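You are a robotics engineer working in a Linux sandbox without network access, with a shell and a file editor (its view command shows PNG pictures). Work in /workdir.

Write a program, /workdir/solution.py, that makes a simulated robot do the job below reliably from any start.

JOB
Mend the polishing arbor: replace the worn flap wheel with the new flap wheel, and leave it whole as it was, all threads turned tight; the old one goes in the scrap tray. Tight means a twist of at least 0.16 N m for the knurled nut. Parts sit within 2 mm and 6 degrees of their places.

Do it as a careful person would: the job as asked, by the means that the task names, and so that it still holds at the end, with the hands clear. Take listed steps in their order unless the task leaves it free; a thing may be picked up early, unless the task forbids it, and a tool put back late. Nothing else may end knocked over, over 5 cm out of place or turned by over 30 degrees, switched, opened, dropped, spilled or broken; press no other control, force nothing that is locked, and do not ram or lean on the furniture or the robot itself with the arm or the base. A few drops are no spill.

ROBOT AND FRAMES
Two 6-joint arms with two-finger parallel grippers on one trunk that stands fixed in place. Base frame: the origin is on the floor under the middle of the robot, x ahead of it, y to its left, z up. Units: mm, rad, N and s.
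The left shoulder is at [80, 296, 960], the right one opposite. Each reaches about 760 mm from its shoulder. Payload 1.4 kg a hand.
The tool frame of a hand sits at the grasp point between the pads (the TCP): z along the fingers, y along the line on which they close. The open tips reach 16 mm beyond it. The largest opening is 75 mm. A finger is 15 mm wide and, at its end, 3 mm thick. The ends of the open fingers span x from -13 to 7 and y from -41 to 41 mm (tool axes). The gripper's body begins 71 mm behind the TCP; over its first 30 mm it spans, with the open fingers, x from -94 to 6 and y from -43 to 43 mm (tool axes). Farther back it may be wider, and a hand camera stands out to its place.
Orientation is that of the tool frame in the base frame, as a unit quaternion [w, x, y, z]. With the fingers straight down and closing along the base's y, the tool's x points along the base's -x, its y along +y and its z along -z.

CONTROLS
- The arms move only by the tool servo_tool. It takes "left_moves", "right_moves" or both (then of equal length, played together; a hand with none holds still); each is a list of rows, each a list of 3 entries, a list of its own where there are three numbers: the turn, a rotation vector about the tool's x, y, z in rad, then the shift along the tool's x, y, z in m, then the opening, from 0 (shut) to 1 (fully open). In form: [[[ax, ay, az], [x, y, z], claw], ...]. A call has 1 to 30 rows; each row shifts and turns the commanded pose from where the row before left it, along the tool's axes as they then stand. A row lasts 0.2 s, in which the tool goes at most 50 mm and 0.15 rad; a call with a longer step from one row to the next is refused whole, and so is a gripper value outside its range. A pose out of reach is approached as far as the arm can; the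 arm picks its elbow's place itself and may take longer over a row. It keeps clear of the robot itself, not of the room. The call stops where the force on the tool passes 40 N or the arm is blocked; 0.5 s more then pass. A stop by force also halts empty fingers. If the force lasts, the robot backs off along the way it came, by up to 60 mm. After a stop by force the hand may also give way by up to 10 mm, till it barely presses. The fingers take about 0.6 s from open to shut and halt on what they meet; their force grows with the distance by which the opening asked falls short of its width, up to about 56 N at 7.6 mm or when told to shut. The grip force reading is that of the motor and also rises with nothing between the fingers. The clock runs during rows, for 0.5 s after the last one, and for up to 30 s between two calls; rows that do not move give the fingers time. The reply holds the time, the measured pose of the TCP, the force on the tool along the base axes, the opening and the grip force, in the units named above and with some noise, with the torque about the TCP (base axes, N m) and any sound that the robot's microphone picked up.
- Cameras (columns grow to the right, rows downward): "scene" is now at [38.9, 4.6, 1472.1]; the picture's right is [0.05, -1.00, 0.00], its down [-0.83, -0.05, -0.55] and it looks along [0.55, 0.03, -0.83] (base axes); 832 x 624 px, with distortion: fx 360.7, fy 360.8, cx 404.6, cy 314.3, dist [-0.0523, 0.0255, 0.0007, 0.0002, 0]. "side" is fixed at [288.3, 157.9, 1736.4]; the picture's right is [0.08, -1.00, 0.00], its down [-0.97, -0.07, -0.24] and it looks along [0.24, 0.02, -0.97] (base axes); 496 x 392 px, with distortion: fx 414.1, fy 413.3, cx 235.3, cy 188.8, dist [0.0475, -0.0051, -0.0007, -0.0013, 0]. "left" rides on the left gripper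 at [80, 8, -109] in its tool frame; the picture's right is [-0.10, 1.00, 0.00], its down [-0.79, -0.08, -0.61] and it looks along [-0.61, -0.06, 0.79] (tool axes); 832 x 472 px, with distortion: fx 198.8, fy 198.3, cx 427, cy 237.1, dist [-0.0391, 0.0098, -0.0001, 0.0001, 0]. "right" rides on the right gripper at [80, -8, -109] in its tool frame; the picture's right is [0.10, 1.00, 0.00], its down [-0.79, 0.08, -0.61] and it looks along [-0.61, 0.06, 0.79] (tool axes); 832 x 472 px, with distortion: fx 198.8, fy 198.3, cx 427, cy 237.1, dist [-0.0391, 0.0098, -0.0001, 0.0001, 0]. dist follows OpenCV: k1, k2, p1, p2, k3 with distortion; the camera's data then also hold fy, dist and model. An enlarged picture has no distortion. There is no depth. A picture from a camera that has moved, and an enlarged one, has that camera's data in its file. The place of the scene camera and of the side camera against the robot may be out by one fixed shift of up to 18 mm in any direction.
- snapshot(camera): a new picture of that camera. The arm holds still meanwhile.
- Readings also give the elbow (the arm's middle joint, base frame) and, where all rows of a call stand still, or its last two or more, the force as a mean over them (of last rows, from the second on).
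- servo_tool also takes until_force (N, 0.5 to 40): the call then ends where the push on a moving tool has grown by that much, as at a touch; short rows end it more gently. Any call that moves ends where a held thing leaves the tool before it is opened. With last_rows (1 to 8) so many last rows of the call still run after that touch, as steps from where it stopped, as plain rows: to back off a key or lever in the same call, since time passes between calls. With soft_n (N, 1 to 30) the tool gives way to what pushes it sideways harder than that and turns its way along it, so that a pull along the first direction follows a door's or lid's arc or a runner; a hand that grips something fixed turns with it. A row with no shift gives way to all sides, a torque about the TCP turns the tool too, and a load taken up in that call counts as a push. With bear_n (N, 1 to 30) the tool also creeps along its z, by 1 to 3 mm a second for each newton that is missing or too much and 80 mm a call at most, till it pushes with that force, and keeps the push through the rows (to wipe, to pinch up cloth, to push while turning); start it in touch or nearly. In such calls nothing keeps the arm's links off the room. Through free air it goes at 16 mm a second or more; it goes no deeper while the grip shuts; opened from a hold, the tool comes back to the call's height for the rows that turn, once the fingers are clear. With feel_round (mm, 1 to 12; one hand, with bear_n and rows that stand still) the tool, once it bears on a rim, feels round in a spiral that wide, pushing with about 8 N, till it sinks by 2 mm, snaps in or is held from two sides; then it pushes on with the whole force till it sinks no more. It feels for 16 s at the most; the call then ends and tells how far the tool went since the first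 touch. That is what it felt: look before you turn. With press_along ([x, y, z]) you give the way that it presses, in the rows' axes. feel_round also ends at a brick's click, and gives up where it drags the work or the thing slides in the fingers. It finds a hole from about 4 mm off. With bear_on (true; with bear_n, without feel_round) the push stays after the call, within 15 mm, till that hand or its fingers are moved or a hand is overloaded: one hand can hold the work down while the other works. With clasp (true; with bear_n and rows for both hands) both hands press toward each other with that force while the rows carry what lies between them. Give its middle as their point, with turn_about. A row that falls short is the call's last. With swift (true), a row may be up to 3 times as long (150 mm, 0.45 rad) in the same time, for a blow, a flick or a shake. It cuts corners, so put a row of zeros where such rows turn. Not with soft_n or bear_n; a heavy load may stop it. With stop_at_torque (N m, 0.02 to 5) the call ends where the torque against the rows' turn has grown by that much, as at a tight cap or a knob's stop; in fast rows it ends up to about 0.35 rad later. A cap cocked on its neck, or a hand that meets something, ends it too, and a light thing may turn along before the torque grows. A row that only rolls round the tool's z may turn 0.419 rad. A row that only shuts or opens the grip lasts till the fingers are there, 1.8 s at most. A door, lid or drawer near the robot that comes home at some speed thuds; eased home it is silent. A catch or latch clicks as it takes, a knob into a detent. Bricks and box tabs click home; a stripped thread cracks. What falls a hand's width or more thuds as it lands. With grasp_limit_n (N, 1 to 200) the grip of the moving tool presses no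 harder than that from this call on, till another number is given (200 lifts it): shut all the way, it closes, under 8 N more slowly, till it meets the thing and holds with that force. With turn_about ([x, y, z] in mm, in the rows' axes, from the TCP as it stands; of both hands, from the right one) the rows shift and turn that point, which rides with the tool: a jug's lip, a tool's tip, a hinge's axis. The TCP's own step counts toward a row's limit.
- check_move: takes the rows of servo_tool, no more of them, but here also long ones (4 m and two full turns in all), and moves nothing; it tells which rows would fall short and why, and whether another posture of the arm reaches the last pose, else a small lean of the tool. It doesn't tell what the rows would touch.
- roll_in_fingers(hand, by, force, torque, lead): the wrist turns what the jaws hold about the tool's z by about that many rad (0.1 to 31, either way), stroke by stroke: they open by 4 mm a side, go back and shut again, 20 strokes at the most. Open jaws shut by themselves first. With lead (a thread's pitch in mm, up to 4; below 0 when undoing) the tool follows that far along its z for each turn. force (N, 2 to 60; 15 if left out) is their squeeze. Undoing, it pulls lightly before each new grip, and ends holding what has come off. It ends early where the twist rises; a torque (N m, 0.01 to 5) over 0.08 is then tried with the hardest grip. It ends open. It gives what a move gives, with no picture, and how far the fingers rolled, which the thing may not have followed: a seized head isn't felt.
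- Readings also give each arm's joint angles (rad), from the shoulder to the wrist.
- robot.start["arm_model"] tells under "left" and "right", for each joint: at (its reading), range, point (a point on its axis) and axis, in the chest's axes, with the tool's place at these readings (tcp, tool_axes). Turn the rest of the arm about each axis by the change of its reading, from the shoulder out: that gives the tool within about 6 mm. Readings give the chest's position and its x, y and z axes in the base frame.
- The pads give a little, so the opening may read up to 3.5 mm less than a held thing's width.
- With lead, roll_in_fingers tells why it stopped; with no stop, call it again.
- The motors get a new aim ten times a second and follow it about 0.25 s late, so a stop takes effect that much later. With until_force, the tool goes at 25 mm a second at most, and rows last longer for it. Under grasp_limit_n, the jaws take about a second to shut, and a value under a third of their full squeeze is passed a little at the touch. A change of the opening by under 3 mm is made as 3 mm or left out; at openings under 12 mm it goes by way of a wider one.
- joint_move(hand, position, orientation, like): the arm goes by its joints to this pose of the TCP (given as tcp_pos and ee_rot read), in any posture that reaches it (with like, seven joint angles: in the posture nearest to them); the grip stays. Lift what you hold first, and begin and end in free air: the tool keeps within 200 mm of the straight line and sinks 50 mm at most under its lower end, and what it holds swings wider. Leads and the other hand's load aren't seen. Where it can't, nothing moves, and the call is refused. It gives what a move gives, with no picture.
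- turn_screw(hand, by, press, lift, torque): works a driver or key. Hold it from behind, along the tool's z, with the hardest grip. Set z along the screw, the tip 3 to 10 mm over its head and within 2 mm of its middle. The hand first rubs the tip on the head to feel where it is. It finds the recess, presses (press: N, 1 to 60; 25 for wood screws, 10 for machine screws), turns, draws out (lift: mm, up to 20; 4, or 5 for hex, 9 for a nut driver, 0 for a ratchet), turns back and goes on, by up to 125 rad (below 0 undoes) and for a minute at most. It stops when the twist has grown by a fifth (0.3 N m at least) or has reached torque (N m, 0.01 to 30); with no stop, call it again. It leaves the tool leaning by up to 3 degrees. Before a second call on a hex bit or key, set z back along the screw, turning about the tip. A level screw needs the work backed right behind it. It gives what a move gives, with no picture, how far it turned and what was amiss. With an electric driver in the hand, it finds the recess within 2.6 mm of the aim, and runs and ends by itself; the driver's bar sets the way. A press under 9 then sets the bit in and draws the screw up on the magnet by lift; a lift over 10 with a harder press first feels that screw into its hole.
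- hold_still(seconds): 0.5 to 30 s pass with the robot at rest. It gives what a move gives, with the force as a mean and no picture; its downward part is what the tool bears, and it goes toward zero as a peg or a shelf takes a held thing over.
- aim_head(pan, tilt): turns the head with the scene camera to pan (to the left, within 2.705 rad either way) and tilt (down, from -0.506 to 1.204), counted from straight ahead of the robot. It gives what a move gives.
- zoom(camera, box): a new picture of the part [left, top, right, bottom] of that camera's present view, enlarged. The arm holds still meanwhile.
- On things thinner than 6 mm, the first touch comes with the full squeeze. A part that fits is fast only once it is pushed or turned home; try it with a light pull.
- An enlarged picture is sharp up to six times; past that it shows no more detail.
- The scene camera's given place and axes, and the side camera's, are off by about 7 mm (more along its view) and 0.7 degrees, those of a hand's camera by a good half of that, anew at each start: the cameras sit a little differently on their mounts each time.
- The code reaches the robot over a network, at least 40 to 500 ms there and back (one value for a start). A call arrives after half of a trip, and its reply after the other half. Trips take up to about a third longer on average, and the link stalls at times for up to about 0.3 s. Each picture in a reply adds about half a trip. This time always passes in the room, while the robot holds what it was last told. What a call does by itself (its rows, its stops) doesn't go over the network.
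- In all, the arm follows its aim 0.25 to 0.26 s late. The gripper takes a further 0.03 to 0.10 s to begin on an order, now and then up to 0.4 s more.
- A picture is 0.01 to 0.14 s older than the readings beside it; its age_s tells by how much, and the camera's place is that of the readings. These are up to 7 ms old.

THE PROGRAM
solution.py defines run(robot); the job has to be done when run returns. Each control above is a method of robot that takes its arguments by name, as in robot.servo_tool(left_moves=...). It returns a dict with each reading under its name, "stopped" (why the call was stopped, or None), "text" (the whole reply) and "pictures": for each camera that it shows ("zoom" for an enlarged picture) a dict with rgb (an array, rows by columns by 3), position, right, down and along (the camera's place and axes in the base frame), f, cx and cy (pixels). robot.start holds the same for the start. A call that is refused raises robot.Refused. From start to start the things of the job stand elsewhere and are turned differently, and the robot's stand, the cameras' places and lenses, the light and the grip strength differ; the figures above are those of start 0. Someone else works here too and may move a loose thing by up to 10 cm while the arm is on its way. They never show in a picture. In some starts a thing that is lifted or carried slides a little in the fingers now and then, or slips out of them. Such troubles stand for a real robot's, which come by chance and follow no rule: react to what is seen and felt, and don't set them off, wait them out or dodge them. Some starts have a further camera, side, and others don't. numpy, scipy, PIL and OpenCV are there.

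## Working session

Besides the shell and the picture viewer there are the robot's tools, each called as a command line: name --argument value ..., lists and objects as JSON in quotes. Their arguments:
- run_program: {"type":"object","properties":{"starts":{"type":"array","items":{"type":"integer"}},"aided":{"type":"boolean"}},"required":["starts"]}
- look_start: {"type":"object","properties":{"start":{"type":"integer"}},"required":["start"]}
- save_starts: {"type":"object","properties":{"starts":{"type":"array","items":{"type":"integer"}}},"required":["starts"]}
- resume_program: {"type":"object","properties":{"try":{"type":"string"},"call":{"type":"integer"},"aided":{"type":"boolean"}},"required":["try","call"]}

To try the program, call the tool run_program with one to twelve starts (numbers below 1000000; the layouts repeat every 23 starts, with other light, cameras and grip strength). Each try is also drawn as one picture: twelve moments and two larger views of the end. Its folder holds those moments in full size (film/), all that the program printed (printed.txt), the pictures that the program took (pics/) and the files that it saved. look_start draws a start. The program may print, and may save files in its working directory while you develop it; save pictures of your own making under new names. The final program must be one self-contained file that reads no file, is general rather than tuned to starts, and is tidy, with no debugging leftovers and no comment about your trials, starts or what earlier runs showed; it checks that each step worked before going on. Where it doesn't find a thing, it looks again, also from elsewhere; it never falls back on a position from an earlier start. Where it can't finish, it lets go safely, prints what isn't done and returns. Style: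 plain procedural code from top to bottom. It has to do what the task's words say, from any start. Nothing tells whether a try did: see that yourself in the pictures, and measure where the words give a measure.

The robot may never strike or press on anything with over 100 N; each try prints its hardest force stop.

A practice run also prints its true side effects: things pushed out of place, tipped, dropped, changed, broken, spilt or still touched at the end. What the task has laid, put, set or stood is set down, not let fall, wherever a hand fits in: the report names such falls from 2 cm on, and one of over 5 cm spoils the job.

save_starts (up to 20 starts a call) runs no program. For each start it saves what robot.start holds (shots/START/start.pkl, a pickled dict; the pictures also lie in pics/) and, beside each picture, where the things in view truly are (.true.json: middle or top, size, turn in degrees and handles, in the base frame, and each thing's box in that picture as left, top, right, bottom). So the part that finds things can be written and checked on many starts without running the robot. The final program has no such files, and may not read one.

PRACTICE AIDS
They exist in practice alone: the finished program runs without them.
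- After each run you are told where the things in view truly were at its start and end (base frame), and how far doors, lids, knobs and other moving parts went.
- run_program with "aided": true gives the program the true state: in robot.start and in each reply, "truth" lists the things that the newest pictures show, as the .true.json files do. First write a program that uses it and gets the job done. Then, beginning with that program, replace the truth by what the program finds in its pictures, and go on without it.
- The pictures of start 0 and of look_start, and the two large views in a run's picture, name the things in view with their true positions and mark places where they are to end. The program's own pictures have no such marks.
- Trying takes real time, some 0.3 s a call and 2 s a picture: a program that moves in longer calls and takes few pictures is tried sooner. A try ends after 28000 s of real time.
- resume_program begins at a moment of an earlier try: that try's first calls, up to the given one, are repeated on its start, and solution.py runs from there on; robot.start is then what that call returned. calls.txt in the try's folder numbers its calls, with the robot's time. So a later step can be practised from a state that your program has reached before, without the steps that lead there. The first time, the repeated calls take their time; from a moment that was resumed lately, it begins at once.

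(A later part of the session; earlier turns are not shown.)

```bash
cd /workdir && cat head.py vis.py models.py eyes.py dev.py
```

```text
"""Replace the worn flap wheel of the polishing arbor.

The head's camera finds the things.  Before each grip and each placing, the hand's own camera finds them
again by laying their outlines on the picture's edges, which also shows how far the hand is off its readings.
The nut is turned in strokes by a leaning hand that presses the arbor onto the table.

Units: mm, rad, N; base frame unless noted.  A pose is a position and a matrix of axes; a thing's foot is the
middle of its underside.
"""
from contextlib import suppress
from itertools import product

import cv2
import numpy as np
from scipy.ndimage import binary_fill_holes
from scipy.spatial.transform import Rotation as Rot

UP = np.array([0.0, 0.0, 1.0])
S = {}      # the robot, its hands and what is known of the things; see run


class Trouble(Exception):
    """The job cannot go on."""


class Crowded(Trouble):
    """No hand gets to a part."""


class Slip(Exception):
    """A step did not work and may be tried anew."""


# ---------------------------------------------------------------- outlines in pictures

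# Weights on the logarithms of red, green and blue; each is higher inside an outline than outside.
PAINTS = {'dark': (-.33, -.34, -.33), 'light': (.2, .8, 0), 'green': (-1, 1, 0), 'warm': (.7, 0, -.7),
          'any': (0, 0, 0)}


def unit(v):
    return v / np.linalg.norm(v, axis=-1, keepdims=True)


def turn(vector):
    return Rot.from_rotvec(vector).as_matrix()


def project(view, points):
    d = (points - view['at']) @ view['axes'].T
    return view['centre'] + view['f'] * d[..., :2] / np.maximum(d[..., 2:], 1.0)


def make_view(picture):
    """A picture, a little smoothed, with its camera's place, axes and lens."""
    rgb = cv2.GaussianBlur(picture['rgb'].astype(np.float32), (0, 0), 0.8)
    return {'at': np.array(picture['position'], float), 'f': float(picture['f']), 'rgb': rgb,
            'axes': Rot.from_matrix([picture['right'], picture['down'], picture['along']]).as_matrix(),
            'centre': np.array([picture['cx'], picture['cy']], float)}


def hidden(points, eye, solids):
    """Which points lie behind one of the solids, each (foot, axis, radius, height)."""
    out = np.zeros(len(points), bool)
    for foot, axis, radius, height in solids:
        a, d = points - foot, eye - points
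        az, dz = a @ axis, d @ axis
        dz = np.where(abs(dz) < 1e-6, 1e-6, dz)
        a, d = a - az[:, None] * axis, d - dz[:, None] * axis
        ends = np.sort([(0.1 - az) / dz, (height - 0.1 - az) / dz], axis=0)
        lo, hi = np.maximum(ends[0], 0), np.minimum(ends[1], 1)
        t = np.clip(-(a * d).sum(1) / ((d * d).sum(1) + 1e-9), lo, np.maximum(lo, hi))
        out |= (hi > lo) & (np.linalg.norm(a + t[:, None] * d, axis=1) < radius - 0.3)
    return out


def solids_of(model, foot, axis):
    return [(foot + lo[1] * axis, axis, min(lo[0], hi[0]), hi[1] - lo[1])
            for profile, _ in model['hulls'] for lo, hi in zip(profile, profile[1:])]


def outline(model, foot, axis, view, others=()):
    """Visible points of a round model, each with a point along the outline and one outside of it."""
    height = (view['at'] - foot) @ axis
    near = view['at'] - foot - height * axis
    away = np.linalg.norm(near)
    near = near / away
    lines = [((r, z, 0), (r, z, np.pi), paint) for r, z, paint in model['rings']]
    for profile, paint in model['hulls']:
        angle = 0.0 if height > profile[0][1] else np.pi
        for (r0, z0), (r1, z1) in zip(profile, profile[1:]):
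            graze = np.arccos(np.clip((r0 + (r1 - r0) / (z1 - z0) * (height - z0)) / away, -1, 1))
            lines.append(((r0, z0, angle), (r0, z0, graze), paint))
            if 0 < graze < np.pi:
                lines.append(((r0, z0, graze), (r1, z1, graze), paint))
            angle = graze
        lines.append(((*profile[-1], angle), (*profile[-1], np.pi * (height > profile[-1][1])), paint))
    rows, paints = [], []
    for first, last, paint in lines:
        span = np.subtract(last, first)
        count = int(np.hypot(span[1], first[0] * span[2]) / min(1.5, first[0] / 6))
        if paint is None or not count:
            continue
        r, z, angle = (first + np.outer((np.arange(count) + 0.5) / count, span)).T
        for side in (np.cross(axis, near), np.cross(near, axis)):
            out = np.outer(np.cos(angle), near) + np.outer(np.sin(angle), side)
            point = foot + r[:, None] * out + np.outer(z, axis)
            along = unit(span[0] * out + span[1] * axis + span[2] * np.cross(axis, out))
            rows.append(np.stack([point, point + 0.1 * along, point + 0.1 * out], 1))
            paints += [PAINTS[paint]] * count
    rows, paints = np.concatenate(rows), np.array(paints, np.float32)
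    seen = ~hidden(rows[:, 0], view['at'], solids_of(model, foot, axis) + list(others))
    return rows[seen], paints[seen]


def normals_of(view, rows):
    """The pixels of outline points and the outward normals there."""
    pixels = project(view, rows)
    along = unit(pixels[:, 1] - pixels[:, 0])
    normal = along[:, ::-1] * [1, -1]
    return pixels[:, 0], normal * np.where((normal * (pixels[:, 2] - pixels[:, 0])).sum(1) < 0, -1, 1)[:, None]


def edge_profiles(view, pixels, normal, paints, reach):
    """Strength, 0 to 1, of the expected edge at each whole pixel within reach along each normal."""
    steps = np.arange(-reach - 4, reach + 5)
    values = 0
    for slide in (-1.5, 0, 1.5):
        at = (pixels + slide * normal[:, ::-1] * [1, -1])[:, None] + steps[:, None] * normal[:, None]
        at = at.astype(np.float32)
        values = values + cv2.remap(view['rgb'], at[..., 0], at[..., 1], cv2.INTER_LINEAR,
                                    borderMode=cv2.BORDER_REPLICATE) / 3
    level = cv2.blur(values, (9, 1), borderType=cv2.BORDER_REPLICATE) + 8
    fall = (values[:, :-2] - values[:, 2:]) / level[:, 1:-1]
    drop = np.where(paints.any(1)[:, None], (fall * paints[:, None]).sum(2), abs(fall).mean(2))
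    drop = np.maximum(drop, 0)
    return (drop / (drop + 0.12))[:, 3:-3]


def usable(view, pixels):
    """Which pixels lie in the picture and are not covered by the hand."""
    height, width = view['rgb'].shape[:2]
    ok = (pixels > 3).all(1) & (pixels < [width - 4, height - 4]).all(1)
    if 'covered' in view:
        at = np.clip(pixels, 0, [width - 1, height - 1]).astype(int)
        ok &= view['covered'][at[:, 1], at[:, 0]] == 0
    return ok


def pixel_shifts(view, points, normal):
    """Pixels along each normal for a millimetre of each point along x, y and z."""
    base = project(view, points)
    return np.stack([((project(view, points + e) - base) * normal).sum(1) * 10 for e in np.eye(3) * 0.1], 1)


def best_shift(view, rows, paints, across, deep):
    """The shift, up to so many mm across and along the line of sight, that lays the outline on edges."""
    middle = rows[:, 0].mean(0)
    sight = middle - view['at']
    scale = view['f'] / (sight @ view['axes'][2])
    reach = int(across * scale * 1.42) + 3
    shrink = max(1.0, reach / 20)
    grid = np.arange(-across * scale, across * scale + 0.1, shrink * 1.2)
    grid = np.stack(np.meshgrid(grid, grid), -1).reshape(-1, 2)
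    best = (-1.0, np.zeros(3))
    for depth in np.linspace(-deep, deep, 2 * int(deep / np.linalg.norm(sight) / 0.025) + 3):
        shift = depth * unit(sight)
        pixels, normal = normals_of(view, rows + shift)
        ok = usable(view, pixels)
        if ok.sum() < 10:
            continue
        profiles = edge_profiles(view, pixels[ok], normal[ok], paints[ok], reach)
        profiles = cv2.dilate(profiles, np.ones((1, 2 * int(shrink / 2) + 1), np.uint8))
        scores = profiles[np.arange(ok.sum()), np.rint(grid @ normal[ok].T).astype(int) + reach].mean(1)
        if scores.max() > best[0]:
            move = grid[scores.argmax()] * ((sight + shift) @ view['axes'][2]) / view['f']
            best = (scores.max(), shift + move @ view['axes'][:2])
    return best[1]


def edge_offsets(view, rows, paints, width):
    """Offset and strength of the likeliest edge near each outline point."""
    pixels, normal = normals_of(view, rows)
    reach = int(2.5 * width) + 2
    profiles = edge_profiles(view, pixels, normal, paints, reach)
    steps = np.arange(1 - reach, reach)
    left, mid, right = profiles[:, :-2], profiles[:, 1:-1], profiles[:, 2:]
    peaks = np.where((mid >= left) & (mid > right), mid, 0)
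    pick = np.arange(len(rows)), (peaks * np.exp(-0.5 * (steps / width) ** 2)).argmax(1)
    fine = 0.5 * (right[pick] - left[pick]) / np.maximum(2 * mid[pick] - left[pick] - right[pick], 1e-6)
    ok = usable(view, pixels)
    return steps[pick[1]] + np.clip(fine, -0.5, 0.5), peaks[pick] * ok, normal, ok


def fit(view, shape, foot, axis, across=6.0, deep=6.0, lean=0.0):
    """Lay shape(foot, axis) on the picture's edges; lean is how far, in rad, its axis may be off.

    Returns the foot, the axis and the share of the outline that lies on an edge."""
    foot, axis = np.array(foot, float), unit(np.array(axis, float))
    rows, paints = shape(foot, axis)
    if len(rows) < 10:
        return foot, axis, 0.0
    if across:
        foot = foot + best_shift(view, rows, paints, across, deep)
    guess, start = axis, foot
    for width in (6, 5, 4, 3, 2.5, 2, 1.5, 1.5, 1.5):
        rows, paints = shape(foot, axis)
        if len(rows) < 10:
            return foot, axis, 0.0
        offset, strength, normal, ok = edge_offsets(view, rows, paints, width)
        middle = rows[:, 0].mean(0)
        shifts = pixel_shifts(view, rows[:, 0], normal)
        design = np.hstack([shifts, np.cross(rows[:, 0] - middle, shifts)])
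        prior = np.r_[np.full(3, 1 / max(deep, 1.0) ** 2), np.full(3, 1 / max(lean, 1e-5) ** 2)] * 4
        pull = np.r_[start - foot, np.cross(axis, guess)]
        step = np.zeros(6)
        for _ in range(4):
            weight = strength ** 2 / (1 + ((offset - design @ step) / (0.5 * width)) ** 2)
            step = np.linalg.solve(design.T * weight @ design + np.diag(prior),
                                   design.T @ (weight * offset) + prior * pull)
        foot = middle + step[:3] + turn(step[3:]) @ (foot - middle)
        axis = turn(step[3:]) @ axis
    hits = (abs(offset - design @ step) < 1.3) & (strength > 0.25)
    return foot, axis, hits.sum() / max(ok.sum(), 0.4 * len(ok), 10)
# ---------------------------------------------------------------- the things

def disc(radius, height, bevel, z=0):
    """The profile of a bevelled disc."""
    return [(radius - bevel, z), (radius, z + bevel), (radius, z + height - bevel), (radius - bevel, z + height)]


TABLE = 740.0                           # height of the table's top
SHAFT = 127.0                           # height of the shaft's tip over the arbor's foot
THREAD = 9.0                            # how far the nut runs on its thread
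TIGHT = 0.25                            # N m beyond the wrist's friction
TRAY = np.array([75.0, 65.0, 35.0])     # half its length, half its width, its height
RED = (-.8, .82, .42)                   # the tray's tone

# A thing is its hulls (profiles of radius and height), the rings on its top and its marks.  A mark is a radius,
# a height and the tone there against the table's: brightness, red over green, yellow over blue, as logarithms.
# A part also has its seat on the arbor, the height of the fingertips over its foot in a grip, and the share
# of its outline that a good fit finds (crisp).
BODY = {'hulls': [(disc(36, 11.2, 1), 'dark'), ([(15, 12), (15, 45)], None), (disc(20, 6.8, 0.5, 45.2), 'any'),
                  ([(5, 52), (5, SHAFT - 1), (4, SHAFT)], 'any')], 'rings': [(19.6, 52, 'any')],
        'marks': [(46, 0, (0, 0, 0)), (29, 12, (-.7, -.04, -.16)), (14, 52, (-.2, -.05, -.17))]}
PARTS = {
    'nut': {'hulls': [(disc(15, 16.2, 1), 'warm')], 'rings': [(6.2, 16.2, 'any')],
            'marks': [(10.5, 16, (-.3, .18, .9)), (15, 8, (-.8, .2, .8))],
            'width': 30, 'height': 16, 'seat': 113, 'tips': 3.5, 'crisp': 0.75},
    'flange': {'hulls': [(disc(20, 11, 0.6), 'any')], 'rings': [(6.2, 11, 'any')],
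               'marks': [(10, 11, (-.2, -.05, -.17)), (16, 11, (-.2, -.05, -.17))],
               'width': 40, 'height': 11, 'seat': 102, 'tips': 1.5, 'crisp': 0.72},
    'fleece wheel': {'hulls': [(disc(27.7, 20.4, 1.6), 'green')], 'rings': [(6.2, 20.4, 'dark')],
                     'marks': [(12, 20, (-.6, -.67, -.05)), (23, 20, (-.6, -.67, -.05)), (27.7, 10, (-1.2, -.67, 0))],
                     'width': 56, 'height': 20, 'seat': 82, 'tips': 4, 'crisp': 0.72},
    'worn wheel': {'hulls': [([(27.2, 0), (27.2, 30)], 'dark')], 'rings': [(17.4, 30, 'any')],
                   'marks': [(11.5, 30, (-.55, .05, .13)), (22.5, 30, (-.55, 0, -.05)), (27.2, 15, (-1.2, 0, 0))],
                   'width': 56, 'height': 30, 'seat': 52, 'tips': 7, 'crisp': 0.52},
    'new wheel': {'hulls': [([(27.7, 0.9), (27.7, 29.1)], 'dark')],
                  'rings': [(17.5, 29.5, 'light'), (5.1, 29.3, 'dark')],
                  'marks': [(11.5, 30, (-.25, .27, 1.05)), (23, 30, (-.75, .6, .53)), (27.7, 15, (-1.5, .65, .6))],
                  'width': 56, 'height': 30, 'seat': 52, 'tips': 7, 'crisp': 0.74}}


def arbor_model(names):
    """The arbor with these parts on it."""
    parts = [(BODY, 0)] + [(PARTS[name], PARTS[name]['seat'] + S['rise'] * (name == 'nut')) for name in names]
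    model = {key: [(r, z + lift, look) for part, lift in parts for r, z, look in part[key]]
             for key in ('rings', 'marks')}
    model['hulls'] = [([(r, z + lift) for r, z in profile], paint)
                      for part, lift in parts for profile, paint in part['hulls']]
    return model
# ---------------------------------------------------------------- looking

# The outline of an open finger near its tip, as the hand's camera sees it (tool frame).
FINGER = np.array([[-14.5, 37.5, 2], [-3.9, 37.5, 14], [6.6, 37.5, 13.9], [6.9, 40.3, 13.4], [6.9, 44.9, -12.9]])


def enlarge(camera, view, points, pad=8, most=6.0):
    """An enlarged picture of these points, given a view of the whole camera."""
    height, width = view['rgb'].shape[:2]
    pixels = project(view, np.array(points, float))
    lo, hi = pixels.min(0) - pad, pixels.max(0) + pad
    half = np.array([width, height]) / 2 * np.clip(max((hi - lo) / [width, height]), 1 / most, 1.0)
    middle = np.clip((lo + hi) / 2, half, [width, height] - half)
    box = np.rint(np.r_[middle - half, middle + half]).astype(int).tolist()
    return make_view(S['robot'].zoom(camera=camera, box=box)['pictures']['zoom'])


def mounted(hand, view):
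    """A view of the hand's camera, put where that camera is."""
    here, facing = pose_of(hand)
    return dict(view, at=here + facing @ (hand['lens'][0] - hand['shift']), axes=hand['lens'][1] @ facing.T)


def hand_view(hand, points, pad=12, most=6.0):
    """An enlarged picture of these points from the hand's camera, with the fingers masked."""
    view = mounted(hand, enlarge(hand['name'], mounted(hand, hand['whole']), points, pad, most))
    here, facing = pose_of(hand)
    view['covered'] = np.zeros(view['rgb'].shape[:2], np.uint8)
    for side in (1, -1):
        corners = np.vstack([FINGER, [[-45, 37.5, -20], [-70, 37.5, -60], [6, 60, -60], [6, 37.5, -60]]])
        corners = (corners - [0, 37.5 - hand['width'] / 2, 0]) * [1, side, 1]
        pixels = np.rint(project(view, here + corners @ facing.T)).astype(np.int32)
        cv2.fillConvexPoly(view['covered'], cv2.convexHull(pixels), 1)
    view['covered'] = cv2.dilate(view['covered'], np.ones((int(view['f'] / 50),) * 2, np.uint8))
    return view


def find_fingers(hand):
    """Learn how the hand's camera sits from its best picture of the open fingertips; False while that is poor."""
    if hand['known'] > 0.85:
        return True
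    here, facing = pose_of(hand)
    rows = []
    for a, b, count, out in zip(FINGER, FINGER[1:], (8, 8, 4, 16), ([0, -1, 0], [0, -1, 0], [0, 0, 1], [0, 1, 0])):
        points = a + np.outer((np.arange(count) + 0.5) / count, b - a)
        rows.append(np.stack([points, points + 0.1 * unit(b - a), points + 0.1 * np.array(out)], 1))
    rows = np.concatenate(rows) - [0, 37.5 - hand['width'] / 2, 0]
    rows = here + np.concatenate([rows, rows * [1, -1, 1]]) @ facing.T
    paints = np.tile(np.float32(PAINTS['dark']), (len(rows), 1))
    view = hand_view(hand, rows[:, 0], 25)
    del view['covered']
    shift, _, share = fit(view, lambda foot, axis: (rows + foot, paints), np.zeros(3), UP, 14, 18)
    note('fingers', hand['name'], facing.T @ shift, share)
    if share > hand['known']:
        hand['shift'], hand['known'] = hand['shift'] + facing.T @ shift, share
    return hand['known'] > 0.7


def box_of(model, foot, axis):
    """Points that span a round model."""
    rim = [(r, z) for profile, _ in model['hulls'] for r, z in profile]
    return [foot + z * axis + r * np.array(d) for r, z in rim for d in ([1, 0, 0], [-1, 0, 0], [0, 1, 0], [0, -1, 0])]


def fit_model(view, model, foot, axis=UP, across=6.0, deep=6.0, lean=0.0, others=()):
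    def shape(foot, axis):
        return outline(model, foot, axis, view, others)
    found = fit(view, shape, foot, axis, across, deep, lean)
    keep(view, model, (foot, axis, across, deep, lean, others), found)
    return found


import pickle
np.set_printoptions(precision=2,suppress=True,linewidth=200)
LOG=open('log.txt','w'); KEPT=[]; NOW=[0]; TRUTH={}
LONG={'nut':'knurled nut','arbor':'polishing arbor','flange':'arbor flange','worn wheel':'worn flap wheel','new wheel':'new flap wheel','tray':'scrap tray'}
def note(*a): print(*[round(float(x),3) if isinstance(x,(float,np.floating)) else x for x in a],file=LOG,flush=True)
def trace(hand,reply):
    TRUTH.update({t['name']:t for t in reply.get('truth',[]) if 'centre' in t})
    NOW[0]=reply['t']
    extra={k:v for k,v in reply.items() if k not in S['robot'].start and 'joints allow' not in k and 'mean' not in k}
    note('   .',reply['t'],hand['name'][0],hand['read'][0],'lag',np.round(hand['read'][0]-hand['aim'][0],1),np.degrees(angle_between(hand['aim'][1],hand['read'][1])).round(1),'w',hand['width'],'F',hand['force'],'M',hand['moment'],reply['stopped'] or '',extra or '')
def keep(view,model,args,found):
    v=dict(view); v['rgb']=cv2.imencode('.jpg',view['rgb'].round().astype(np.uint8),[cv2.IMWRITE_JPEG_QUALITY,96,cv2.IMWRITE_JPEG_SAMPLING_FACTOR,cv2.IMWRITE_JPEG_SAMPLING_FACTOR_444])[1]
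    if 'covered' in v: v['covered']=cv2.imencode('.png',v['covered'])[1]
    pickle.dump((v,model,args,found),open('fits.pkl','ab'))
    note('   fit#%d'%len(KEPT),np.array(args[0],float),'->',found[0],np.degrees(found[1][:2]),found[2]); KEPT.append(1)
def tr(*names):
    ts=[(n,TRUTH.get(LONG.get(n,n))) for n in names]
    if TRUTH: note('   truth',*['%s %s y%d t%d;'%(n,[int(v) for v in t['centre']],t['yaw'],t['tilt']) for n,t in ts if t])
def checkpoint(tag):
    pickle.dump({k:v for k,v in S.items() if k!='robot'},open('state_%s.pkl'%tag,'wb')); note('CHECKPOINT',tag,'t',NOW[0])
RESUME=None
def resume():
    if not RESUME: return 0
    S.update(pickle.load(open('/workdir/runs/%s/state_%d.pkl'%RESUME,'rb'))); return RESUME[1]
```

```bash
cd /workdir && cat arm.py off.py
```

```text
# ---------------------------------------------------------------- arms

JOINTS = [0, 1, 3, 4, 5, 6]                         # which of the angles read belong to joints that move
PLAY = np.array([4.5, 14, 12, 8, 5, 5]) * 1e-3      # how far friction lets each joint trail its aim
STIFFNESS = np.array([80, 80, 80, 10, 10, 10.0])    # N m / rad


def new_hand(name):
    """An arm's model and state, with its camera's place in the tool frame."""
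    start = S['robot'].start
    model, picture = start['arm_model'][name], start['pictures'][name]
    chest = np.array(start['chest position'], float)
    hand = {'name': name, 'claw': 1.0, 'skew': np.eye(3), 'shift': np.zeros(3), 'sag': np.zeros(3),
            'held': None, 'resting': False, 'known': 0.5,
            'zero': np.array(model['at'])[JOINTS], 'range': np.array(model['range'])[JOINTS],
            'points': np.array(model['point'])[JOINTS] + chest, 'axes': unit(np.array(model['axis'])[JOINTS]),
            'tcp0': np.array(model['tcp']) + chest,
            'tool0': Rot.from_matrix(np.transpose(model['tool_axes'])).as_matrix()}
    take_readings(hand, start)
    view = make_view(picture)
    hand['aim'], hand['whole'] = hand['read'], view
    hand['lens'] = hand['read'][1].T @ (view['at'] - hand['read'][0]), view['axes'] @ hand['read'][1]
    return hand


def take_readings(hand, reply):
    name = hand['name']
    w, x, y, z = reply[name + '_ee_rot']
    hand['read'] = np.array(reply[name + '_tcp_pos'], float), Rot.from_quat([x, y, z, w]).as_matrix()
    hand['q'] = np.array(reply[name + '_joint angles'], float)[JOINTS]
    hand['width'] = reply[name + '_width']
    hand['moment'] = np.array(reply[name + '_moment'], float)
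    hand['force'] = np.array(reply[name + '_ft_force'], float)


def pose_of(hand):
    """Where the hand is: its reading, less the skew that its camera has shown."""
    return hand['read'][0], hand['skew'] @ hand['read'][1]


def angle_between(a, b):
    return Rot.from_matrix(b @ a.T).as_rotvec()


def leaning(yaw, tilt):
    """Tool axes with the jaws level and the fingers leaning out by tilt toward the heading yaw."""
    return turn([0, 0, yaw]) @ turn([0, -tilt, 0]) @ np.diag([-1.0, 1.0, -1.0])


def heading(hand, point):
    return np.arctan2(point[1] - hand['points'][0][1], point[0] - hand['points'][0][0])


def forward(hand, q):
    """Tool position, tool axes and Jacobian at these joint angles."""
    steps = Rot.from_rotvec(hand['axes'] * (q - hand['zero'])[:, None]).as_matrix()
    rot, shift, axes, points = np.eye(3), np.zeros(3), [], []
    for step, axis, point in zip(steps, hand['axes'], hand['points']):
        axes.append(rot @ axis)
        points.append(rot @ point + shift)
        shift = shift + rot @ (point - step @ point)
        rot = rot @ step
    tcp = rot @ hand['tcp0'] + shift
    return tcp, rot @ hand['tool0'], np.vstack([np.cross(axes, tcp - points).T, np.transpose(axes)])


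def inverse(hand, pose, q=None):
    """Joint angles for a pose as it would read, or None where the arm does not get there."""
    q = (hand['q'] if q is None else q).copy()
    for _ in range(30):
        tcp, rot, jacobian = forward(hand, q)
        error = np.r_[pose[0] - tcp, angle_between(rot, pose[1]) * 200]
        if np.linalg.norm(error) < 0.02:
            return q
        jacobian[3:] *= 200
        step = np.linalg.solve(jacobian.T @ jacobian + 9 * np.eye(6), jacobian.T @ error)
        q += step * min(1, 0.4 / abs(step).max())
    return None


def in_reach(hand, pose, bend=0.85):
    """Whether the pose leaves each joint some room and the elbow some bend."""
    q = inverse(hand, (pose[0], hand['skew'].T @ pose[1]), hand['zero'])
    return q is not None and q[2] > bend and bool(
        (q > hand['range'][:, 0] + 0.1).all() and (q < hand['range'][:, 1] - 0.1).all())


def between(start, end, step=45.0, swing=0.14):
    """Poses along the straight way from one pose to another."""
    rotation = angle_between(start[1], end[1])
    count = int(max(1, np.ceil(np.linalg.norm(end[0] - start[0]) / step), np.ceil(np.linalg.norm(rotation) / swing)))
    return [(start[0] + (end[0] - start[0]) * k / count, turn(rotation * k / count) @ start[1])
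            for k in range(1, count + 1)]


def play(hand, aims):
    """Send aims, each a pose as it would read, or a number for the opening."""
    rows, hand['resting'] = [], False
    for aim in aims:
        if np.isscalar(aim):
            hand['claw'] = float(aim)
            rows.append([[0, 0, 0], [0, 0, 0], hand['claw']])
            continue
        for position, rot in between(hand['aim'], aim, 49, 0.149):
            before, facing = hand['aim']
            rows.append([Rot.from_matrix(facing.T @ rot).as_rotvec().tolist(),
                         (facing.T @ (position - before) / 1000).tolist(), hand['claw']])
            hand['aim'] = position, rot
    for first in range(0, len(rows), 30):
        reply = S['robot'].servo_tool(**{hand['name'] + '_moves': rows[first:first + 30]})
        take_readings(hand, reply)
        trace(hand, reply)
        if reply['stopped']:
            hand['aim'], hand['sag'] = hand['read'], np.zeros(3)
            raise Slip(reply['stopped'])
        if hand['held'] and not grips(hand, hand['held'][0]):
            raise Slip('the %s has left the fingers' % hand['held'][0])


def grips(hand, name):
    """Whether the fingers stand as far apart as the part is wide."""
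    return -5.3 < hand['width'] - PARTS[name]['width'] < 7


def rebase(hand):
    """Make the commanded pose that which the hand reads."""
    position, rot = hand['read']
    x, y, z, w = Rot.from_matrix(rot).as_quat()
    reply = S['robot'].joint_move(hand=hand['name'], position=position.tolist(), orientation=[w, x, y, z],
                                  like=np.insert(hand['q'], 2, 0).tolist())
    hand['aim'], hand['sag'] = (position, rot), np.zeros(3)
    take_readings(hand, reply)
    trace(hand, reply)


def joints_at(hand, pose, q=None):
    q = inverse(hand, pose, q)
    if q is None:
        raise Slip('a pose is out of reach')
    return q


def aim_for(hand, q):
    """The pose to command for these joint angles."""
    position, rot = forward(hand, q)[:2]
    return position - hand['sag'], rot


def leading(hand, poses, force=0.0):
    """Aims that take the hand through poses against the joints' friction while it presses down with a force."""
    q, lead, aims = joints_at(hand, hand['read']), np.zeros(6), []
    for pose in poses:
        before, q = q, joints_at(hand, pose, q)
        lead = np.clip(lead + 3 * (q - before), -PLAY, PLAY)
        load = forward(hand, q)[2].T @ [0, 0, -force / 1000, 0, 0, 0]
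        aims.append(aim_for(hand, q + lead + load / STIFFNESS))
    return aims


def as_read(hand, pose):
    return pose[0], hand['skew'].T @ pose[1]


def raised(pose, height):
    return pose[0] + height * UP, pose[1]


def glide(hand, *poses, step=12.0):
    """Go straight from pose to pose."""
    way = [hand['read']]
    for pose in poses:
        way += between(way[-1], as_read(hand, pose), step, 0.12)
    play(hand, leading(hand, way[1:]))


def ease(hand, pose, step=3.0):
    """Go a short way with a dying shiver in the joints, which frees them of their friction."""
    way = between(hand['read'], as_read(hand, pose), step)
    shiver = np.r_[np.full(len(way) - 1, 1.5), np.linspace(1.9, 0.7, 10), 0]
    way += way[-1:] * 10
    play(hand, [aim_for(hand, joints_at(hand, there) + (-1) ** k * shiver[k] * PLAY * [1, 1, -1, 1, 1, 1])
                for k, there in enumerate(way)])


def settle(hand, pose, across=1.2, high=1.5):
    """Bring the hand to a pose in free air by its readings."""
    if np.linalg.norm(pose[0] - hand['read'][0]) > 12:
        glide(hand, pose, step=7)
    for _ in range(4):
        left = pose[0] - hand['read'][0]
        note('    left', left, np.degrees(angle_between(pose_of(hand)[1], pose[1])), 'sag', hand['sag'])
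        if (np.hypot(*left[:2]) < across and abs(left[2]) < high
                and np.linalg.norm(angle_between(pose_of(hand)[1], pose[1])) < 0.03):
            return
        ease(hand, pose, 6.0)
        hand['sag'] = hand['sag'] + 0.7 * np.clip(hand['read'][0] - pose[0], -4, 4)
    if np.linalg.norm(pose[0] - hand['read'][0]) > 7:
        raise Slip('the hand does not get to its place')


def let_go(hand, claw):
    """Take the load off the joints and open."""
    slack = aim_for(hand, joints_at(hand, hand['read']))
    play(hand, [slack, slack])
    hand['held'] = None
    play(hand, [claw])


# offline harness: G = globals of solution without robot
import pickle,numpy as np,types,os
def load(start=0):
    src=open('solution.py').read().replace("open('log.txt','w')","open(os.devnull,'w')").replace("open('fits.pkl','ab')","open(os.devnull,'wb')")
    G={'os':os}; exec(compile(src,'solution.py','exec'),G)
    G['S']['robot']=types.SimpleNamespace(start=pickle.load(open('shots/%d/start.pkl'%start,'rb')))
    return G
```

```bash
cd /workdir && ls runs/039_start255 && ls runs/039_start255/pics | wc -l && sed -n '228,275p' runs/039_start255/calls.txt | cut -c1-220; tail -12 runs/039_start255/calls.txt | cut -c1-220; cat runs/039_start255/pics/244_zoom.json; cat runs/039_start255/printed.txt | tail -5
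```

```text
calls.txt
film
film.png
pics
printed.txt
solution.py
234
228 502.5 s zoom
229 503.5 s zoom
230 504.7 s zoom
231 505.5 s zoom
232 511.2 s servo_tool
233 511.6 s zoom
234 513.6 s servo_tool
235 515.9 s servo_tool
236 520.6 s servo_tool
237 521.7 s joint_move
238 523.1 s aim_head
239 523.5 s snapshot
240 524.3 s zoom
241 525.1 s zoom
242 526.4 s zoom
243 527.4 s zoom
244 528.4 s zoom
245 529.4 s zoom
246 535.1 s servo_tool
247 535.4 s zoom
248 537.5 s servo_tool
249 539.8 s servo_tool
250 544.5 s servo_tool
251 545.6 s joint_move
252 547.0 s aim_head
253 547.4 s snapshot
254 548.2 s zoom
255 548.9 s zoom
256 550.3 s zoom
257 551.4 s zoom
258 552.5 s zoom
259 553.5 s zoom
260 559.2 s servo_tool
261 559.6 s zoom
262 561.6 s servo_tool
263 563.9 s servo_tool
264 568.8 s servo_tool
265 570.0 s joint_move
266 571.3 s aim_head
267 571.7 s snapshot
268 572.5 s zoom
269 573.2 s zoom
270 574.4 s zoom
271 575.4 s zoom
272 576.3 s zoom
273 577.2 s zoom
274 582.9 s servo_tool
275 583.3 s zoom
293 611.7 s servo_tool
294 613.2 s servo_tool
295 613.6 s zoom
296 615.8 s servo_tool
297 616.9 s servo_tool
298 618.0 s servo_tool
299 619.1 s servo_tool
300 620.2 s joint_move
301 621.5 s servo_tool
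302 622.6 s servo_tool
303 623.7 s servo_tool
304 624.8 s joint_move
{"position": [297.5, 106.7, 838.5], "right": [0.9766, 0.1795, 0.1179], "down": [-0.0993, -0.1095, 0.989], "along": [0.1904, -0.9777, -0.0891], "f": 680.4, "cx": 430.3, "cy": 351.5, "age_s": 0.037}Stopped: it found no way there; nothing moved. Not done: worn wheel to the tray, new wheel to the arbor, fleece wheel to the arbor, flange to the arbor, nut to the arbor.
```

```bash
cd /workdir && cat scene.py; cat dbg.py; cat exp10.py
```

```text
# ---------------------------------------------------------------- searching the table

TONES = np.array([[1 / 3, 1 / 3, 1 / 3], [1, -1, 0], [.5, .5, -1]], np.float32)
CELL = 4.0
GRID = np.stack(np.broadcast_arrays(*np.mgrid[200:790:CELL, -560:660:CELL], TABLE), -1)
AROUND = np.stack(np.broadcast_arrays(*np.mgrid[-48:49:3.0, -48:49:3.0], 0), -1)


def tones_at(view, points):
    """The tones at rows of points against the table's."""
    pixels = project(view, points).astype(np.float32)
    colours = cv2.remap(view['rgb'], pixels[..., 0], pixels[..., 1], cv2.INTER_LINEAR)
    return np.log(colours + 6) @ TONES.T - view['table']


def toned(view, points=GRID[30:110, 70:250]):
    """The view with the table's tone in it, which is that of most of these points."""
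    seen = usable(view, project(view, points.reshape(-1, 3)))
    if not seen.any():
        raise Slip('the table is not in view')
    return dict(view, table=np.median(tones_at(dict(view, table=0), points).reshape(-1, 3)[seen], 0))


def closer(whole, points, pad):
    """An enlarged picture of these points that keeps a whole picture's place and tone."""
    return dict(enlarge(whole['camera'], whole, points, pad), at=whole['at'], axes=whole['axes'], table=whole['table'])


def likeness(view, model, feet, axis=UP):
    """How much, 0 to 1, the picture looks like the model at each of rows of feet."""
    side = unit(np.cross(axis, view['at'] - feet))
    near, sight = np.cross(side, axis), view['at'] - feet.mean((0, 1))
    eye = np.array([np.linalg.norm(np.cross(axis, sight)), 0, sight @ axis])
    angles = np.arange(10) * np.pi / 5
    scores = []
    for r, z, tone in model['marks']:
        ring = np.c_[r * np.cos(angles), r * np.sin(angles), np.full(10, z)]
        ring = ring[~hidden(ring, eye, solids_of(model, np.zeros(3), UP))]
        spread = np.r_[0.35 + 0.4 * np.hypot(*axis[:2]), [0.06 + 0.2 * np.hypot(*tone[1:])] * 2]
        misses = [(tones_at(view, feet + x * near + y * side + z * axis) - tone) / spread for x, y, z in ring]
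        if len(misses) > 2:
            scores.append(np.exp(-0.5 * np.square(misses).sum(-1)).mean(0))
    return np.exp(np.log(np.add(scores or [0 * feet[..., 0]], 0.05)).mean(0)) - 0.05


def candidates(whole, model, others, grid, weights=1):
    """The few places of a grid at which a camera's whole picture looks most like a thing, each after its score."""
    scores = np.ravel(likeness(whole, model, grid) * weights)
    feet = grid.reshape(-1, 3)
    scores[hidden(feet + 12 * UP, whole['at'], others)] = 0
    for _ in range(4):
        guess = feet[scores.argmax()]
        if scores.max() < 0.15:
            return
        note('candidate', guess, scores.max())
        yield scores.max(), guess
        scores[np.linalg.norm(feet - guess, axis=1) < 30] = 0


def on_table(view, foot):
    """Where the line of sight through a foot meets the table."""
    return view['at'] + (foot - view['at']) * (view['at'][2] - TABLE) / (view['at'][2] - foot[2])


def spot_thing(whole, model, enough, others=(), grid=GRID):
    """The foot of a thing that stands on the table in a camera's whole picture, or None."""
    for _, guess in candidates(whole, model, others, grid):
        view = closer(whole, box_of(model, guess, UP), 10)
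        foot, _, share = fit_model(view, model, guess, UP, 8, 20, 0, others)
        like = likeness(view, model, foot[None, None])[0, 0]
        note('spot', guess, '->', foot, share, like)
        if min(share, like) > enough and abs(foot[2] - TABLE) < 45:
            return on_table(view, foot)
    return None


def lying_model(name, ground=(0, 0, 0)):
    """A part with the tone of the ground around it."""
    part = PARTS[name]
    return dict(part, marks=part['marks'] + [(part['width'] / 2 + 10, 0, ground)])


def spot_part(whole, name, others):
    """The foot of a part that lies on the table or in the tray, or None."""
    foot = spot_thing(whole, lying_model(name), 0.5, others)
    if foot is None and S['tray'] is not None:
        on_red = dict(lying_model(name, RED), hulls=[(PARTS[name]['hulls'][0][0], 'green')])
        foot = spot_thing(whole, on_red, 0.3, others, S['tray'][:3] + 1.5 * AROUND)
    return foot


def tipped_model(name, ground=(0, 0, 0)):
    """What is the same for a part on its side whichever way it points."""
    radius, tone = PARTS[name]['width'] / 2, np.mean([mark[2] for mark in PARTS[name]['marks'][-2:]], 0)
    return {'hulls': [(disc(radius, 1.4 * radius, 1), None)],
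            'marks': [(5, 1.4 * radius, tone), (radius + 14, 0, ground)]}


def depth_of(name, axis):
    """How far a part with this axis reaches below its middle."""
    return (PARTS[name]['height'] * abs(axis[2]) + PARTS[name]['width'] * np.hypot(*axis[:2])) / 2


def all_round(view, model, foot, axis):
    """The share of an outline that lies on edges, with each of its sides counting alike."""
    rows, paints = outline(model, foot, axis, view)
    offset, strength, normal, _ = edge_offsets(view, rows, paints, 1.5)
    hits, sides = (abs(offset) < 1.5) & (strength > 0.25), np.rint(np.arctan2(*normal.T) * 4 / np.pi) % 8
    return np.mean([hits[sides == side].sum() / max((sides == side).sum(), 3) for side in range(8)])


def fit_tipped(view, name, guess):
    """Lay a part that may lean any way on the picture's edges; gives its middle, its upward axis and the share."""
    part, half, near = PARTS[name], PARTS[name]['height'] / 2, unit((view['at'] - guess) * [1, 1, 0])

    def fitted(middle, axis, across, deep):
        for freedom in ((across, deep, 0.15), (0, 4, 0.08)):
            axis = facing_axis(view, middle, axis)
            foot, axis, share = fit_model(view, part, middle - half * axis, axis, *freedom)
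            middle = foot + half * axis
        return middle, axis if axis[2] > 0 else -axis, min(share, all_round(view, part, foot, axis))
    fits = [fitted(guess, np.cos(lean) * UP + np.sin(lean) * turn(angle * UP) @ near, 30, 26)
            for lean, count, span in ((0, 1, 2), (0.4, 6, 2), (0.8, 12, 2), (1.2, 16, 2), (1.57, 9, 1))
            for angle in ((np.arange(count) + 0.5) / count - 0.5) * span * np.pi]
    middle, axis, _ = max(fits, key=lambda found: found[2])
    # With its axis mirrored in the line of sight, a part has the same contour.
    sight = unit(view['at'] - middle)
    fits += [fitted(middle, other, 5, 5) for other in (2 * (axis @ sight) * sight - axis, UP)]
    return max(fits, key=lambda found: found[2])


def facing_axis(view, middle, axis):
    return axis if axis @ (view['at'] - middle) > 0 else -axis


def cube(name, middle):
    return middle + PARTS[name]['width'] * np.array(list(product((-0.5, 0.5), repeat=3)))


def spot_near(whole, name, guess):
    """The middle and the axis of a part that leans any way with its middle near a guess, or None."""
    part, view = PARTS[name], closer(whole, cube(name, guess), 10)
    middle, axis, share = fit_tipped(view, name, guess)
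    front = facing_axis(view, middle, axis)
    like = likeness(view, part, (middle - part['height'] / 2 * front)[None, None], front)[0, 0]
    note('spot tipped', guess, '->', middle, axis, share, like)
    return (middle, axis) if share > 0.85 * part['crisp'] and share * like > 0.18 else None


def spot_tipped(whole, name, others):
    """The place and the axis of a part that leans or lies on its side, on the table or in the tray, or None."""
    inner = cv2.convexHull(cv2.findNonZero(np.uint8(S['bare'] >= min(12, S['bare'].max()))))
    weights = cv2.fillConvexPoly(np.full(GRID.shape[:2], 0.3), inner, 1)
    places = [*candidates(whole, tipped_model(name), others, GRID, weights),
              *candidates(whole, lying_model(name), others, GRID, weights),
              *candidates(whole, tipped_model(name, RED), others, S['tray'][:3] + 1.5 * AROUND)]
    for _, guess in sorted(places, key=lambda scored: -scored[0]):
        found = spot_near(whole, name, guess + 0.4 * PARTS[name]['width'] * UP)
        if found and not hidden(found[0][None], whole['at'], others)[0]:
            return on_table(whole, found[0] - depth_of(name, found[1]) * UP), found[1]
    return None


def spot_on_tip(whole, name):
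    """The place and the axis of a part that hangs askew on the tip of the shaft, or None."""
    tip = S['arbor'] + (SHAFT - 4 + PARTS[name]['height'] / 2) * UP
    found = spot_near(whole, name, tip)
    if found and found[1][2] < 0.985 and np.linalg.norm(np.cross(found[0] - tip, unit(tip - whole['at']))) < 12:
        return tip - depth_of(name, found[1]) * UP, found[1]
    return None


def tray_corners(tray):
    """The corners of a tray given as x, y, z of its foot and its turn in hundredths of a rad."""
    corners = [TRAY * [x, y, z] for z in (0, 1) for x, y in ((1, 1), (1, -1), (-1, -1), (-1, 1))]
    return tray[:3] + corners @ turn([0, 0, tray[3] / 100]).T


def fit_tray(view, guess, free):
    """Lay the tray's shape on what is red in a picture, varying the values listed in free; None if it is not there."""
    red = 2.0 * binary_fill_holes(np.log(view['rgb'][::2, ::2] + 6) @ TONES[1] > 0.45) - 1
    if 'covered' in view:
        red[view['covered'][::2, ::2] > 0] = 0

    def inside(tray):
        mask = np.zeros(red.shape, np.uint8)
        cv2.fillConvexPoly(mask, cv2.convexHull(np.int32(project(view, tray_corners(tray)) * 8)), 1, shift=4)
        return red[mask > 0]

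    def score(tray):
        return inside(tray).sum()
    moves = np.eye(4)[free]
    if 2 in free:
        moves[2, :3] = unit(view['at'] - guess[:3])
    found = []
    for tray in guess + np.outer(np.arange(6) * 52, [0, 0, 0, 1]):
        for step in [32] * 4 + [16, 16, 8, 8, 4, 4, 2, 2]:
            for move in moves * step:
                tray = max([tray] + [t for t in (tray + move, tray - move) if abs(t[2] - guess[2]) < 25], key=score)
        found.append(tray)
    tray = max(found, key=score)
    seen = inside(tray)
    note('tray', guess, '->', tray, seen.sum() / max(abs(seen).sum(), 1), abs(seen).mean() if len(seen) else 0)
    return tray if seen.sum() > max(0.5 * abs(seen).sum(), 0.25 * len(seen)) else None


def spot_tray(whole):
    red = cv2.blur(np.float32(tones_at(whole, GRID)[..., 1] > 0.45), (30, 30))
    guess = np.r_[GRID.reshape(-1, 3)[red.argmax()], 0]
    return fit_tray(closer(whole, tray_corners(guess), 30), guess, [0, 1, 3])


def bare_table(whole, arbor):
    """For each cell of the grid, how far around it the table is bare."""
    tones = tones_at(whole, GRID)
    rough = cv2.morphologyEx(np.float32(tones), cv2.MORPH_GRADIENT, np.ones((3, 3), np.uint8))
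    plain = (rough < [0.07, 0.05, 0.05]).all(-1) & (abs(tones) < [0.4, 0.07, 0.08]).all(-1)
    plain = cv2.morphologyEx(np.uint8(plain), cv2.MORPH_OPEN, np.ones((5, 5), np.uint8))
    labels = cv2.connectedComponents(plain, connectivity=4)[1]
    beside = labels[(np.linalg.norm(GRID - arbor, axis=-1) < 110) & (plain > 0)]
    table = labels == np.bincount(beside, minlength=2)[1:].argmax() + 1
    return cv2.distanceTransform(np.pad(np.uint8(table), 1), cv2.DIST_L2, 5)[1:-1, 1:-1] * CELL


import numpy as np, cv2, pickle, json, glob
from scipy.spatial.transform import Rotation as Rot
np.set_printoptions(precision=2,suppress=True,linewidth=200)
from mont import mont
def loadpic(f):
    p=json.load(open(f[:-4]+'.json')); p['rgb']=cv2.imread(f)[...,::-1]; return p
def overlay(G,view,rows,paints,k=2,pad=25,crop=True,gamma=0.8):
    im=(255*(view['rgb'][...,::-1]/255.)**gamma).astype(np.uint8)
    im=cv2.resize(im,None,fx=k,fy=k,interpolation=cv2.INTER_CUBIC)
    off,st,n,ok=G['edge_offsets'](view,rows,paints,1.5)
    px=G['project'](view,rows[:,0])
    for p,o,s,g in zip(px,off,st,ok):
        if g: cv2.circle(im,tuple(int(v) for v in np.rint(((p+.5)*k-.5)*16)),20,(255,255,0) if abs(o)<1.3 and s>.25 else (255,0,255),-1,cv2.LINE_AA,4)
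    if crop and ok.any():
        a=np.maximum(px[ok].min(0)-pad,0)*k;b=(px[ok].max(0)+pad)*k
        im=im[int(a[1]):int(b[1]),int(a[0]):int(b[0])]
    return im
def tile(ims,cols,out,size=500):
    o=[]
    for im in ims:
        s=size/max(im.shape[:2]); im=cv2.resize(im,None,fx=s,fy=s,interpolation=cv2.INTER_AREA)
        o.append(np.pad(im,((0,size-im.shape[0]),(0,size-im.shape[1]),(0,0))))
    while len(o)%cols:o.append(o[0]*0)
    cv2.imwrite(out,np.vstack([np.hstack(o[i:i+cols]) for i in range(0,len(o),cols)]))

_play,_bring,_survey=play,bring,survey; DROP={'n':1e9}
def play(hand,aims):
    if hand['held'] and not any(np.isscalar(a) for a in aims):
        steps=[np.linalg.norm(b[0]-a[0])>3.5 for a,b in zip(aims,aims[1:])]
        for k,s in enumerate(steps):
            DROP['n']-=s
            if DROP['n']<=0 or (DROP.get('tip') and np.linalg.norm((held_pose(hand)[0]-S['arbor']-(SHAFT+10)*UP))<13):
                DROP.update(n=1e9,tip=False); _play(hand,aims[:k+1]); note('DROP',hand['held'][0],held_pose(hand)[0],'arbor',S['arbor']); hand['held']=None; _play(hand,[1.0]); DROP['just']=1
                raise Slip('forced')
    _play(hand,aims)
def bring(name,goal):
    r=DROP.setdefault('rng',np.random.default_rng(int(abs(S['robot'].start['left_tcp_pos'][0])*10+abs(S['arbor'][1])*100)))
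    u=r.random(); DROP.update(n=r.uniform(4,34) if u<0.55 else 1e9,tip=u>0.7)
    _bring(name,goal)
def survey(lost=None,trusted=False):
    try: _survey(lost,trusted)
    finally:
        if DROP.pop('just',0):
            r=S['robot'].snapshot(camera='scene'); TRUTH.update({t['name']:t for t in r.get('truth',[]) if 'centre' in t})
            t=TRUTH.get(LONG.get(lost,lost)); note('LANDED',lost,t and (np.round(t['centre']),t['tilt']),'found','on' if lost in S['on'] else (S['lying'].get(lost),S['tipped'].get(lost)))
```

```bash
cd /workdir && ls runs/039_start255/pics | tr '\n' ' ' | sed 's/_zoom//g' | cut -c1-1500; echo; sed -n '165,236p' runs/039_start255/calls.txt | awk '{printf "%s:%s:%s  ", $1,$2,$4}'; cat mont.py
```

```text
000_left.json 000_left.png 000_right.json 000_right.png 000_scene.json 000_scene.png 000_side.json 000_side.png 007_scene.json 007_scene.png 008.json 008.png 009.json 009.png 010.json 010.png 014.json 014.png 015.json 015.png 016.json 016.png 019.json 019.png 020.json 020.png 022.json 022.png 023.json 023.png 026.json 026.png 027.json 027.png 038.json 038.png 047.json 047.png 054.json 054.png 061.json 061.png 066.json 066.png 072.json 072.png 077.json 077.png 084.json 084.png 089.json 089.png 094.json 094.png 100.json 100.png 106.json 106.png 113.json 113.png 119.json 119.png 123.json 123.png 130.json 130.png 134.json 134.png 139.json 139.png 145.json 145.png 151_scene.json 151_scene.png 152.json 152.png 153.json 153.png 154.json 154.png 157.json 157.png 158.json 158.png 159.json 159.png 161.json 161.png 164.json 164.png 168.json 168.png 170.json 170.png 179.json 179.png 180.json 180.png 181.json 181.png 183.json 183.png 189.json 189.png 193.json 193.png 195.json 195.png 203.json 203.png 204.json 204.png 205.json 205.png 208.json 208.png 215.json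 215.png 219.json 219.png 221.json 221.png 229.json 229.png 230.json 230.png 231.json 231.png 233.json 233.png 239.json 239.png 242.json 242.png 244.json 244.png 251_scene.json 251_scene.png 252.json 252.png 253.json 253.png 254.json 254.png 255.json 255.png 256.json 256.png 257.json 257.png 259.json 259.png 265_scene.json 265_scene.png 266.json 266.png 267.json 267.png 268.json 268.png 269.json 269.png 270.json 270.png 271.json 271.p

165:391.2:servo_tool  166:393.8:servo_tool  167:394.1:zoom  168:394.8:zoom  169:395.4:zoom  170:398.2:servo_tool  171:398.6:zoom  172:400.8:servo_tool  173:403.9:servo_tool  174:407.0:servo_tool  175:410.1:servo_tool  176:413.2:servo_tool  177:415.0:servo_tool  178:415.4:zoom  179:417.2:servo_tool  180:419.8:servo_tool  181:420.2:zoom  182:424.0:servo_tool  183:424.4:zoom  184:426.4:servo_tool  185:427.9:servo_tool  186:429.2:servo_tool  187:430.5:servo_tool  188:432.4:servo_tool  189:433.6:servo_tool  190:436.5:servo_tool  191:436.9:zoom  192:437.5:zoom  193:438.1:zoom  194:441.1:servo_tool  195:441.5:zoom  196:444.0:servo_tool  197:447.1:servo_tool  198:450.2:servo_tool  199:452.0:servo_tool  200:452.4:zoom  201:454.2:servo_tool  202:457.5:servo_tool  203:457.9:zoom  204:463.3:servo_tool  205:463.8:zoom  206:466.1:servo_tool  207:468.4:servo_tool  208:473.1:servo_tool  209:474.2:joint_move  210:475.6:aim_head  211:475.9:snapshot  212:476.8:zoom  213:477.5:zoom  214:478.7:zoom  215:479.8:zoom  216:480.8:zoom  217:481.8:zoom  218:487.5:servo_tool  219:487.9:zoom  220:489.9:servo_tool  221:492.2:servo_tool  222:496.9:servo_tool  223:498.0:joint_move  224:499.3:aim_head  225:499.7:snapshot  226:500.5:zoom  227:501.2:zoom  228:502.5:zoom  229:503.5:zoom  230:504.7:zoom  231:505.5:zoom  232:511.2:servo_tool  233:511.6:zoom  234:513.6:servo_tool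  235:515.9:servo_tool  236:520.6:servo_tool  import sys,cv2,numpy as np
def mont(files,cols,w,out,crop=None):
    ims=[]
    for f in files:
        im=cv2.imread(f) if isinstance(f,str) else f
        if crop: im=im[crop[1]:crop[3],crop[0]:crop[2]]
        h=int(im.shape[0]*w/im.shape[1]); im=cv2.resize(im,(w,h),interpolation=cv2.INTER_AREA if w<im.shape[1] else cv2.INTER_CUBIC)
        if isinstance(f,str): cv2.putText(im,f[-28:],(2,12),0,0.4,(0,255,255),1)
        ims.append(im)
    H=max(i.shape[0] for i in ims)
    ims=[np.pad(i,((0,H-i.shape[0]),(0,0),(0,0))) for i in ims]
    while len(ims)%cols: ims.append(np.zeros_like(ims[0]))
    cv2.imwrite(out,np.vstack([np.hstack(ims[i:i+cols]) for i in range(0,len(ims),cols)]))
if __name__=='__main__':
    mont(sys.argv[4:],int(sys.argv[2]),int(sys.argv[3]),sys.argv[1])
```

save_starts --starts '[255]'

```text
shots/255: start.pkl, pics/000_scene.true.json, pics/000_right.true.json, pics/000_left.true.json, pics/000_side.true.json
```

```bash
cd /workdir && ls runs/039_start255/pics | grep png | tr '\n' ' ' | sed 's/_zoom//g; s/.png//g' | cut -c330-900; echo; cat slides.py; ls runs | tr '\n' ' ' | sed 's/_start/s/g' | cut -c1-3000
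```

```text
55 256 257 259 265_scene 266 267 268 269 270 271 273 279_scene 280 281 282 283 284 285 287 293_scene 294 295 296 297 298 299 301 307_scene 308 309 310 311 312 313 315 321_scene 322 323 324 325 326 327 329 336 

import re,sys,glob,numpy as np
for d in sorted(glob.glob('runs/%s*/log.txt'%sys.argv[1])):
    out=[];prev=None;t=0
    for l in open(d):
        if l.startswith('   .'): t=float(l.split()[1])
        if re.match('TAKE|PICK',l): prev=None
        if l.startswith('SLIP') and 'left the' in l: out.append('OUT(%s t%d)'%(l.split()[1],t))
        m=re.match(r'held (.*?) \[(.*?)\] \[(.*?)\] (.*)',l)
        if m:
            g=np.array(m[2].split(),float);a=np.array(m[3].split(),float)
            if prev is not None:
                dl=g-prev[0]; da=np.degrees(np.arccos(min(1,a@prev[1]/np.linalg.norm(a)/np.linalg.norm(prev[1]))))
                if np.linalg.norm(dl)>2.5 or da>5: out.append('%s t%d down %.1f side %.1f rot %d;'%(m[1],t,-dl@a,np.linalg.norm(dl-(dl@a)*a),da))
            prev=g,a
    print(d.split('/')[1],*out)
003s0 004s0 004s1 004s2 005s5 005s6 006s9 007s0 008s1 009s0 010s0 011s0 011s2 012s100 012s101 012s102 012s103 012s92 012s93 012s94 012s95 012s96 012s97 012s98 012s99 013s0 013s5 013s6 013s9 014s0 014s13 014s5 015s0 015s5 016s0 016s5 016s6 016s9 017s0 017s5 017s6 017s9 018s0 018s5 018s6 018s9 019s10 019s11 019s12 019s3 019s4 019s6 019s7 019s8 020s8 021s10 022s14 022s15 022s16 022s17 022s18 022s19 022s20 022s21 022s22 022s26 022s33 022s34 023s19 024s19 025s19 026s19 027s19 028s19 029s19 030s19 031s200 031s201 031s202 031s203 031s204 031s205 031s206 031s207 031s208 031s209 031s210 031s211 032s208 032s211 032s212 032s213 032s214 032s215 032s216 032s217 032s218 032s219 032s220 032s221 033s300 033s301 033s302 033s303 033s304 033s305 033s306 033s307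 033s308 033s309 033s310 033s311 034s300 034s301 034s302 034s303 034s304 034s305 034s306 034s307 034s308 034s309 034s310 034s311 035s300 035s302 035s308 036s222 036s223 036s224 036s225 036s226 036s227 036s228 036s229 036s230 036s231 036s232 036s233 037s223 037s226 037s230 038s226 038s234 038s235 038s236 038s237 038s238 038s239 038s240 038s241 038s242 038s243 038s244 039s245 039s246 039s247 039s248 039s249 039s250 039s251 039s252 039s253 039s254 039s255 039s256 040s255 
```

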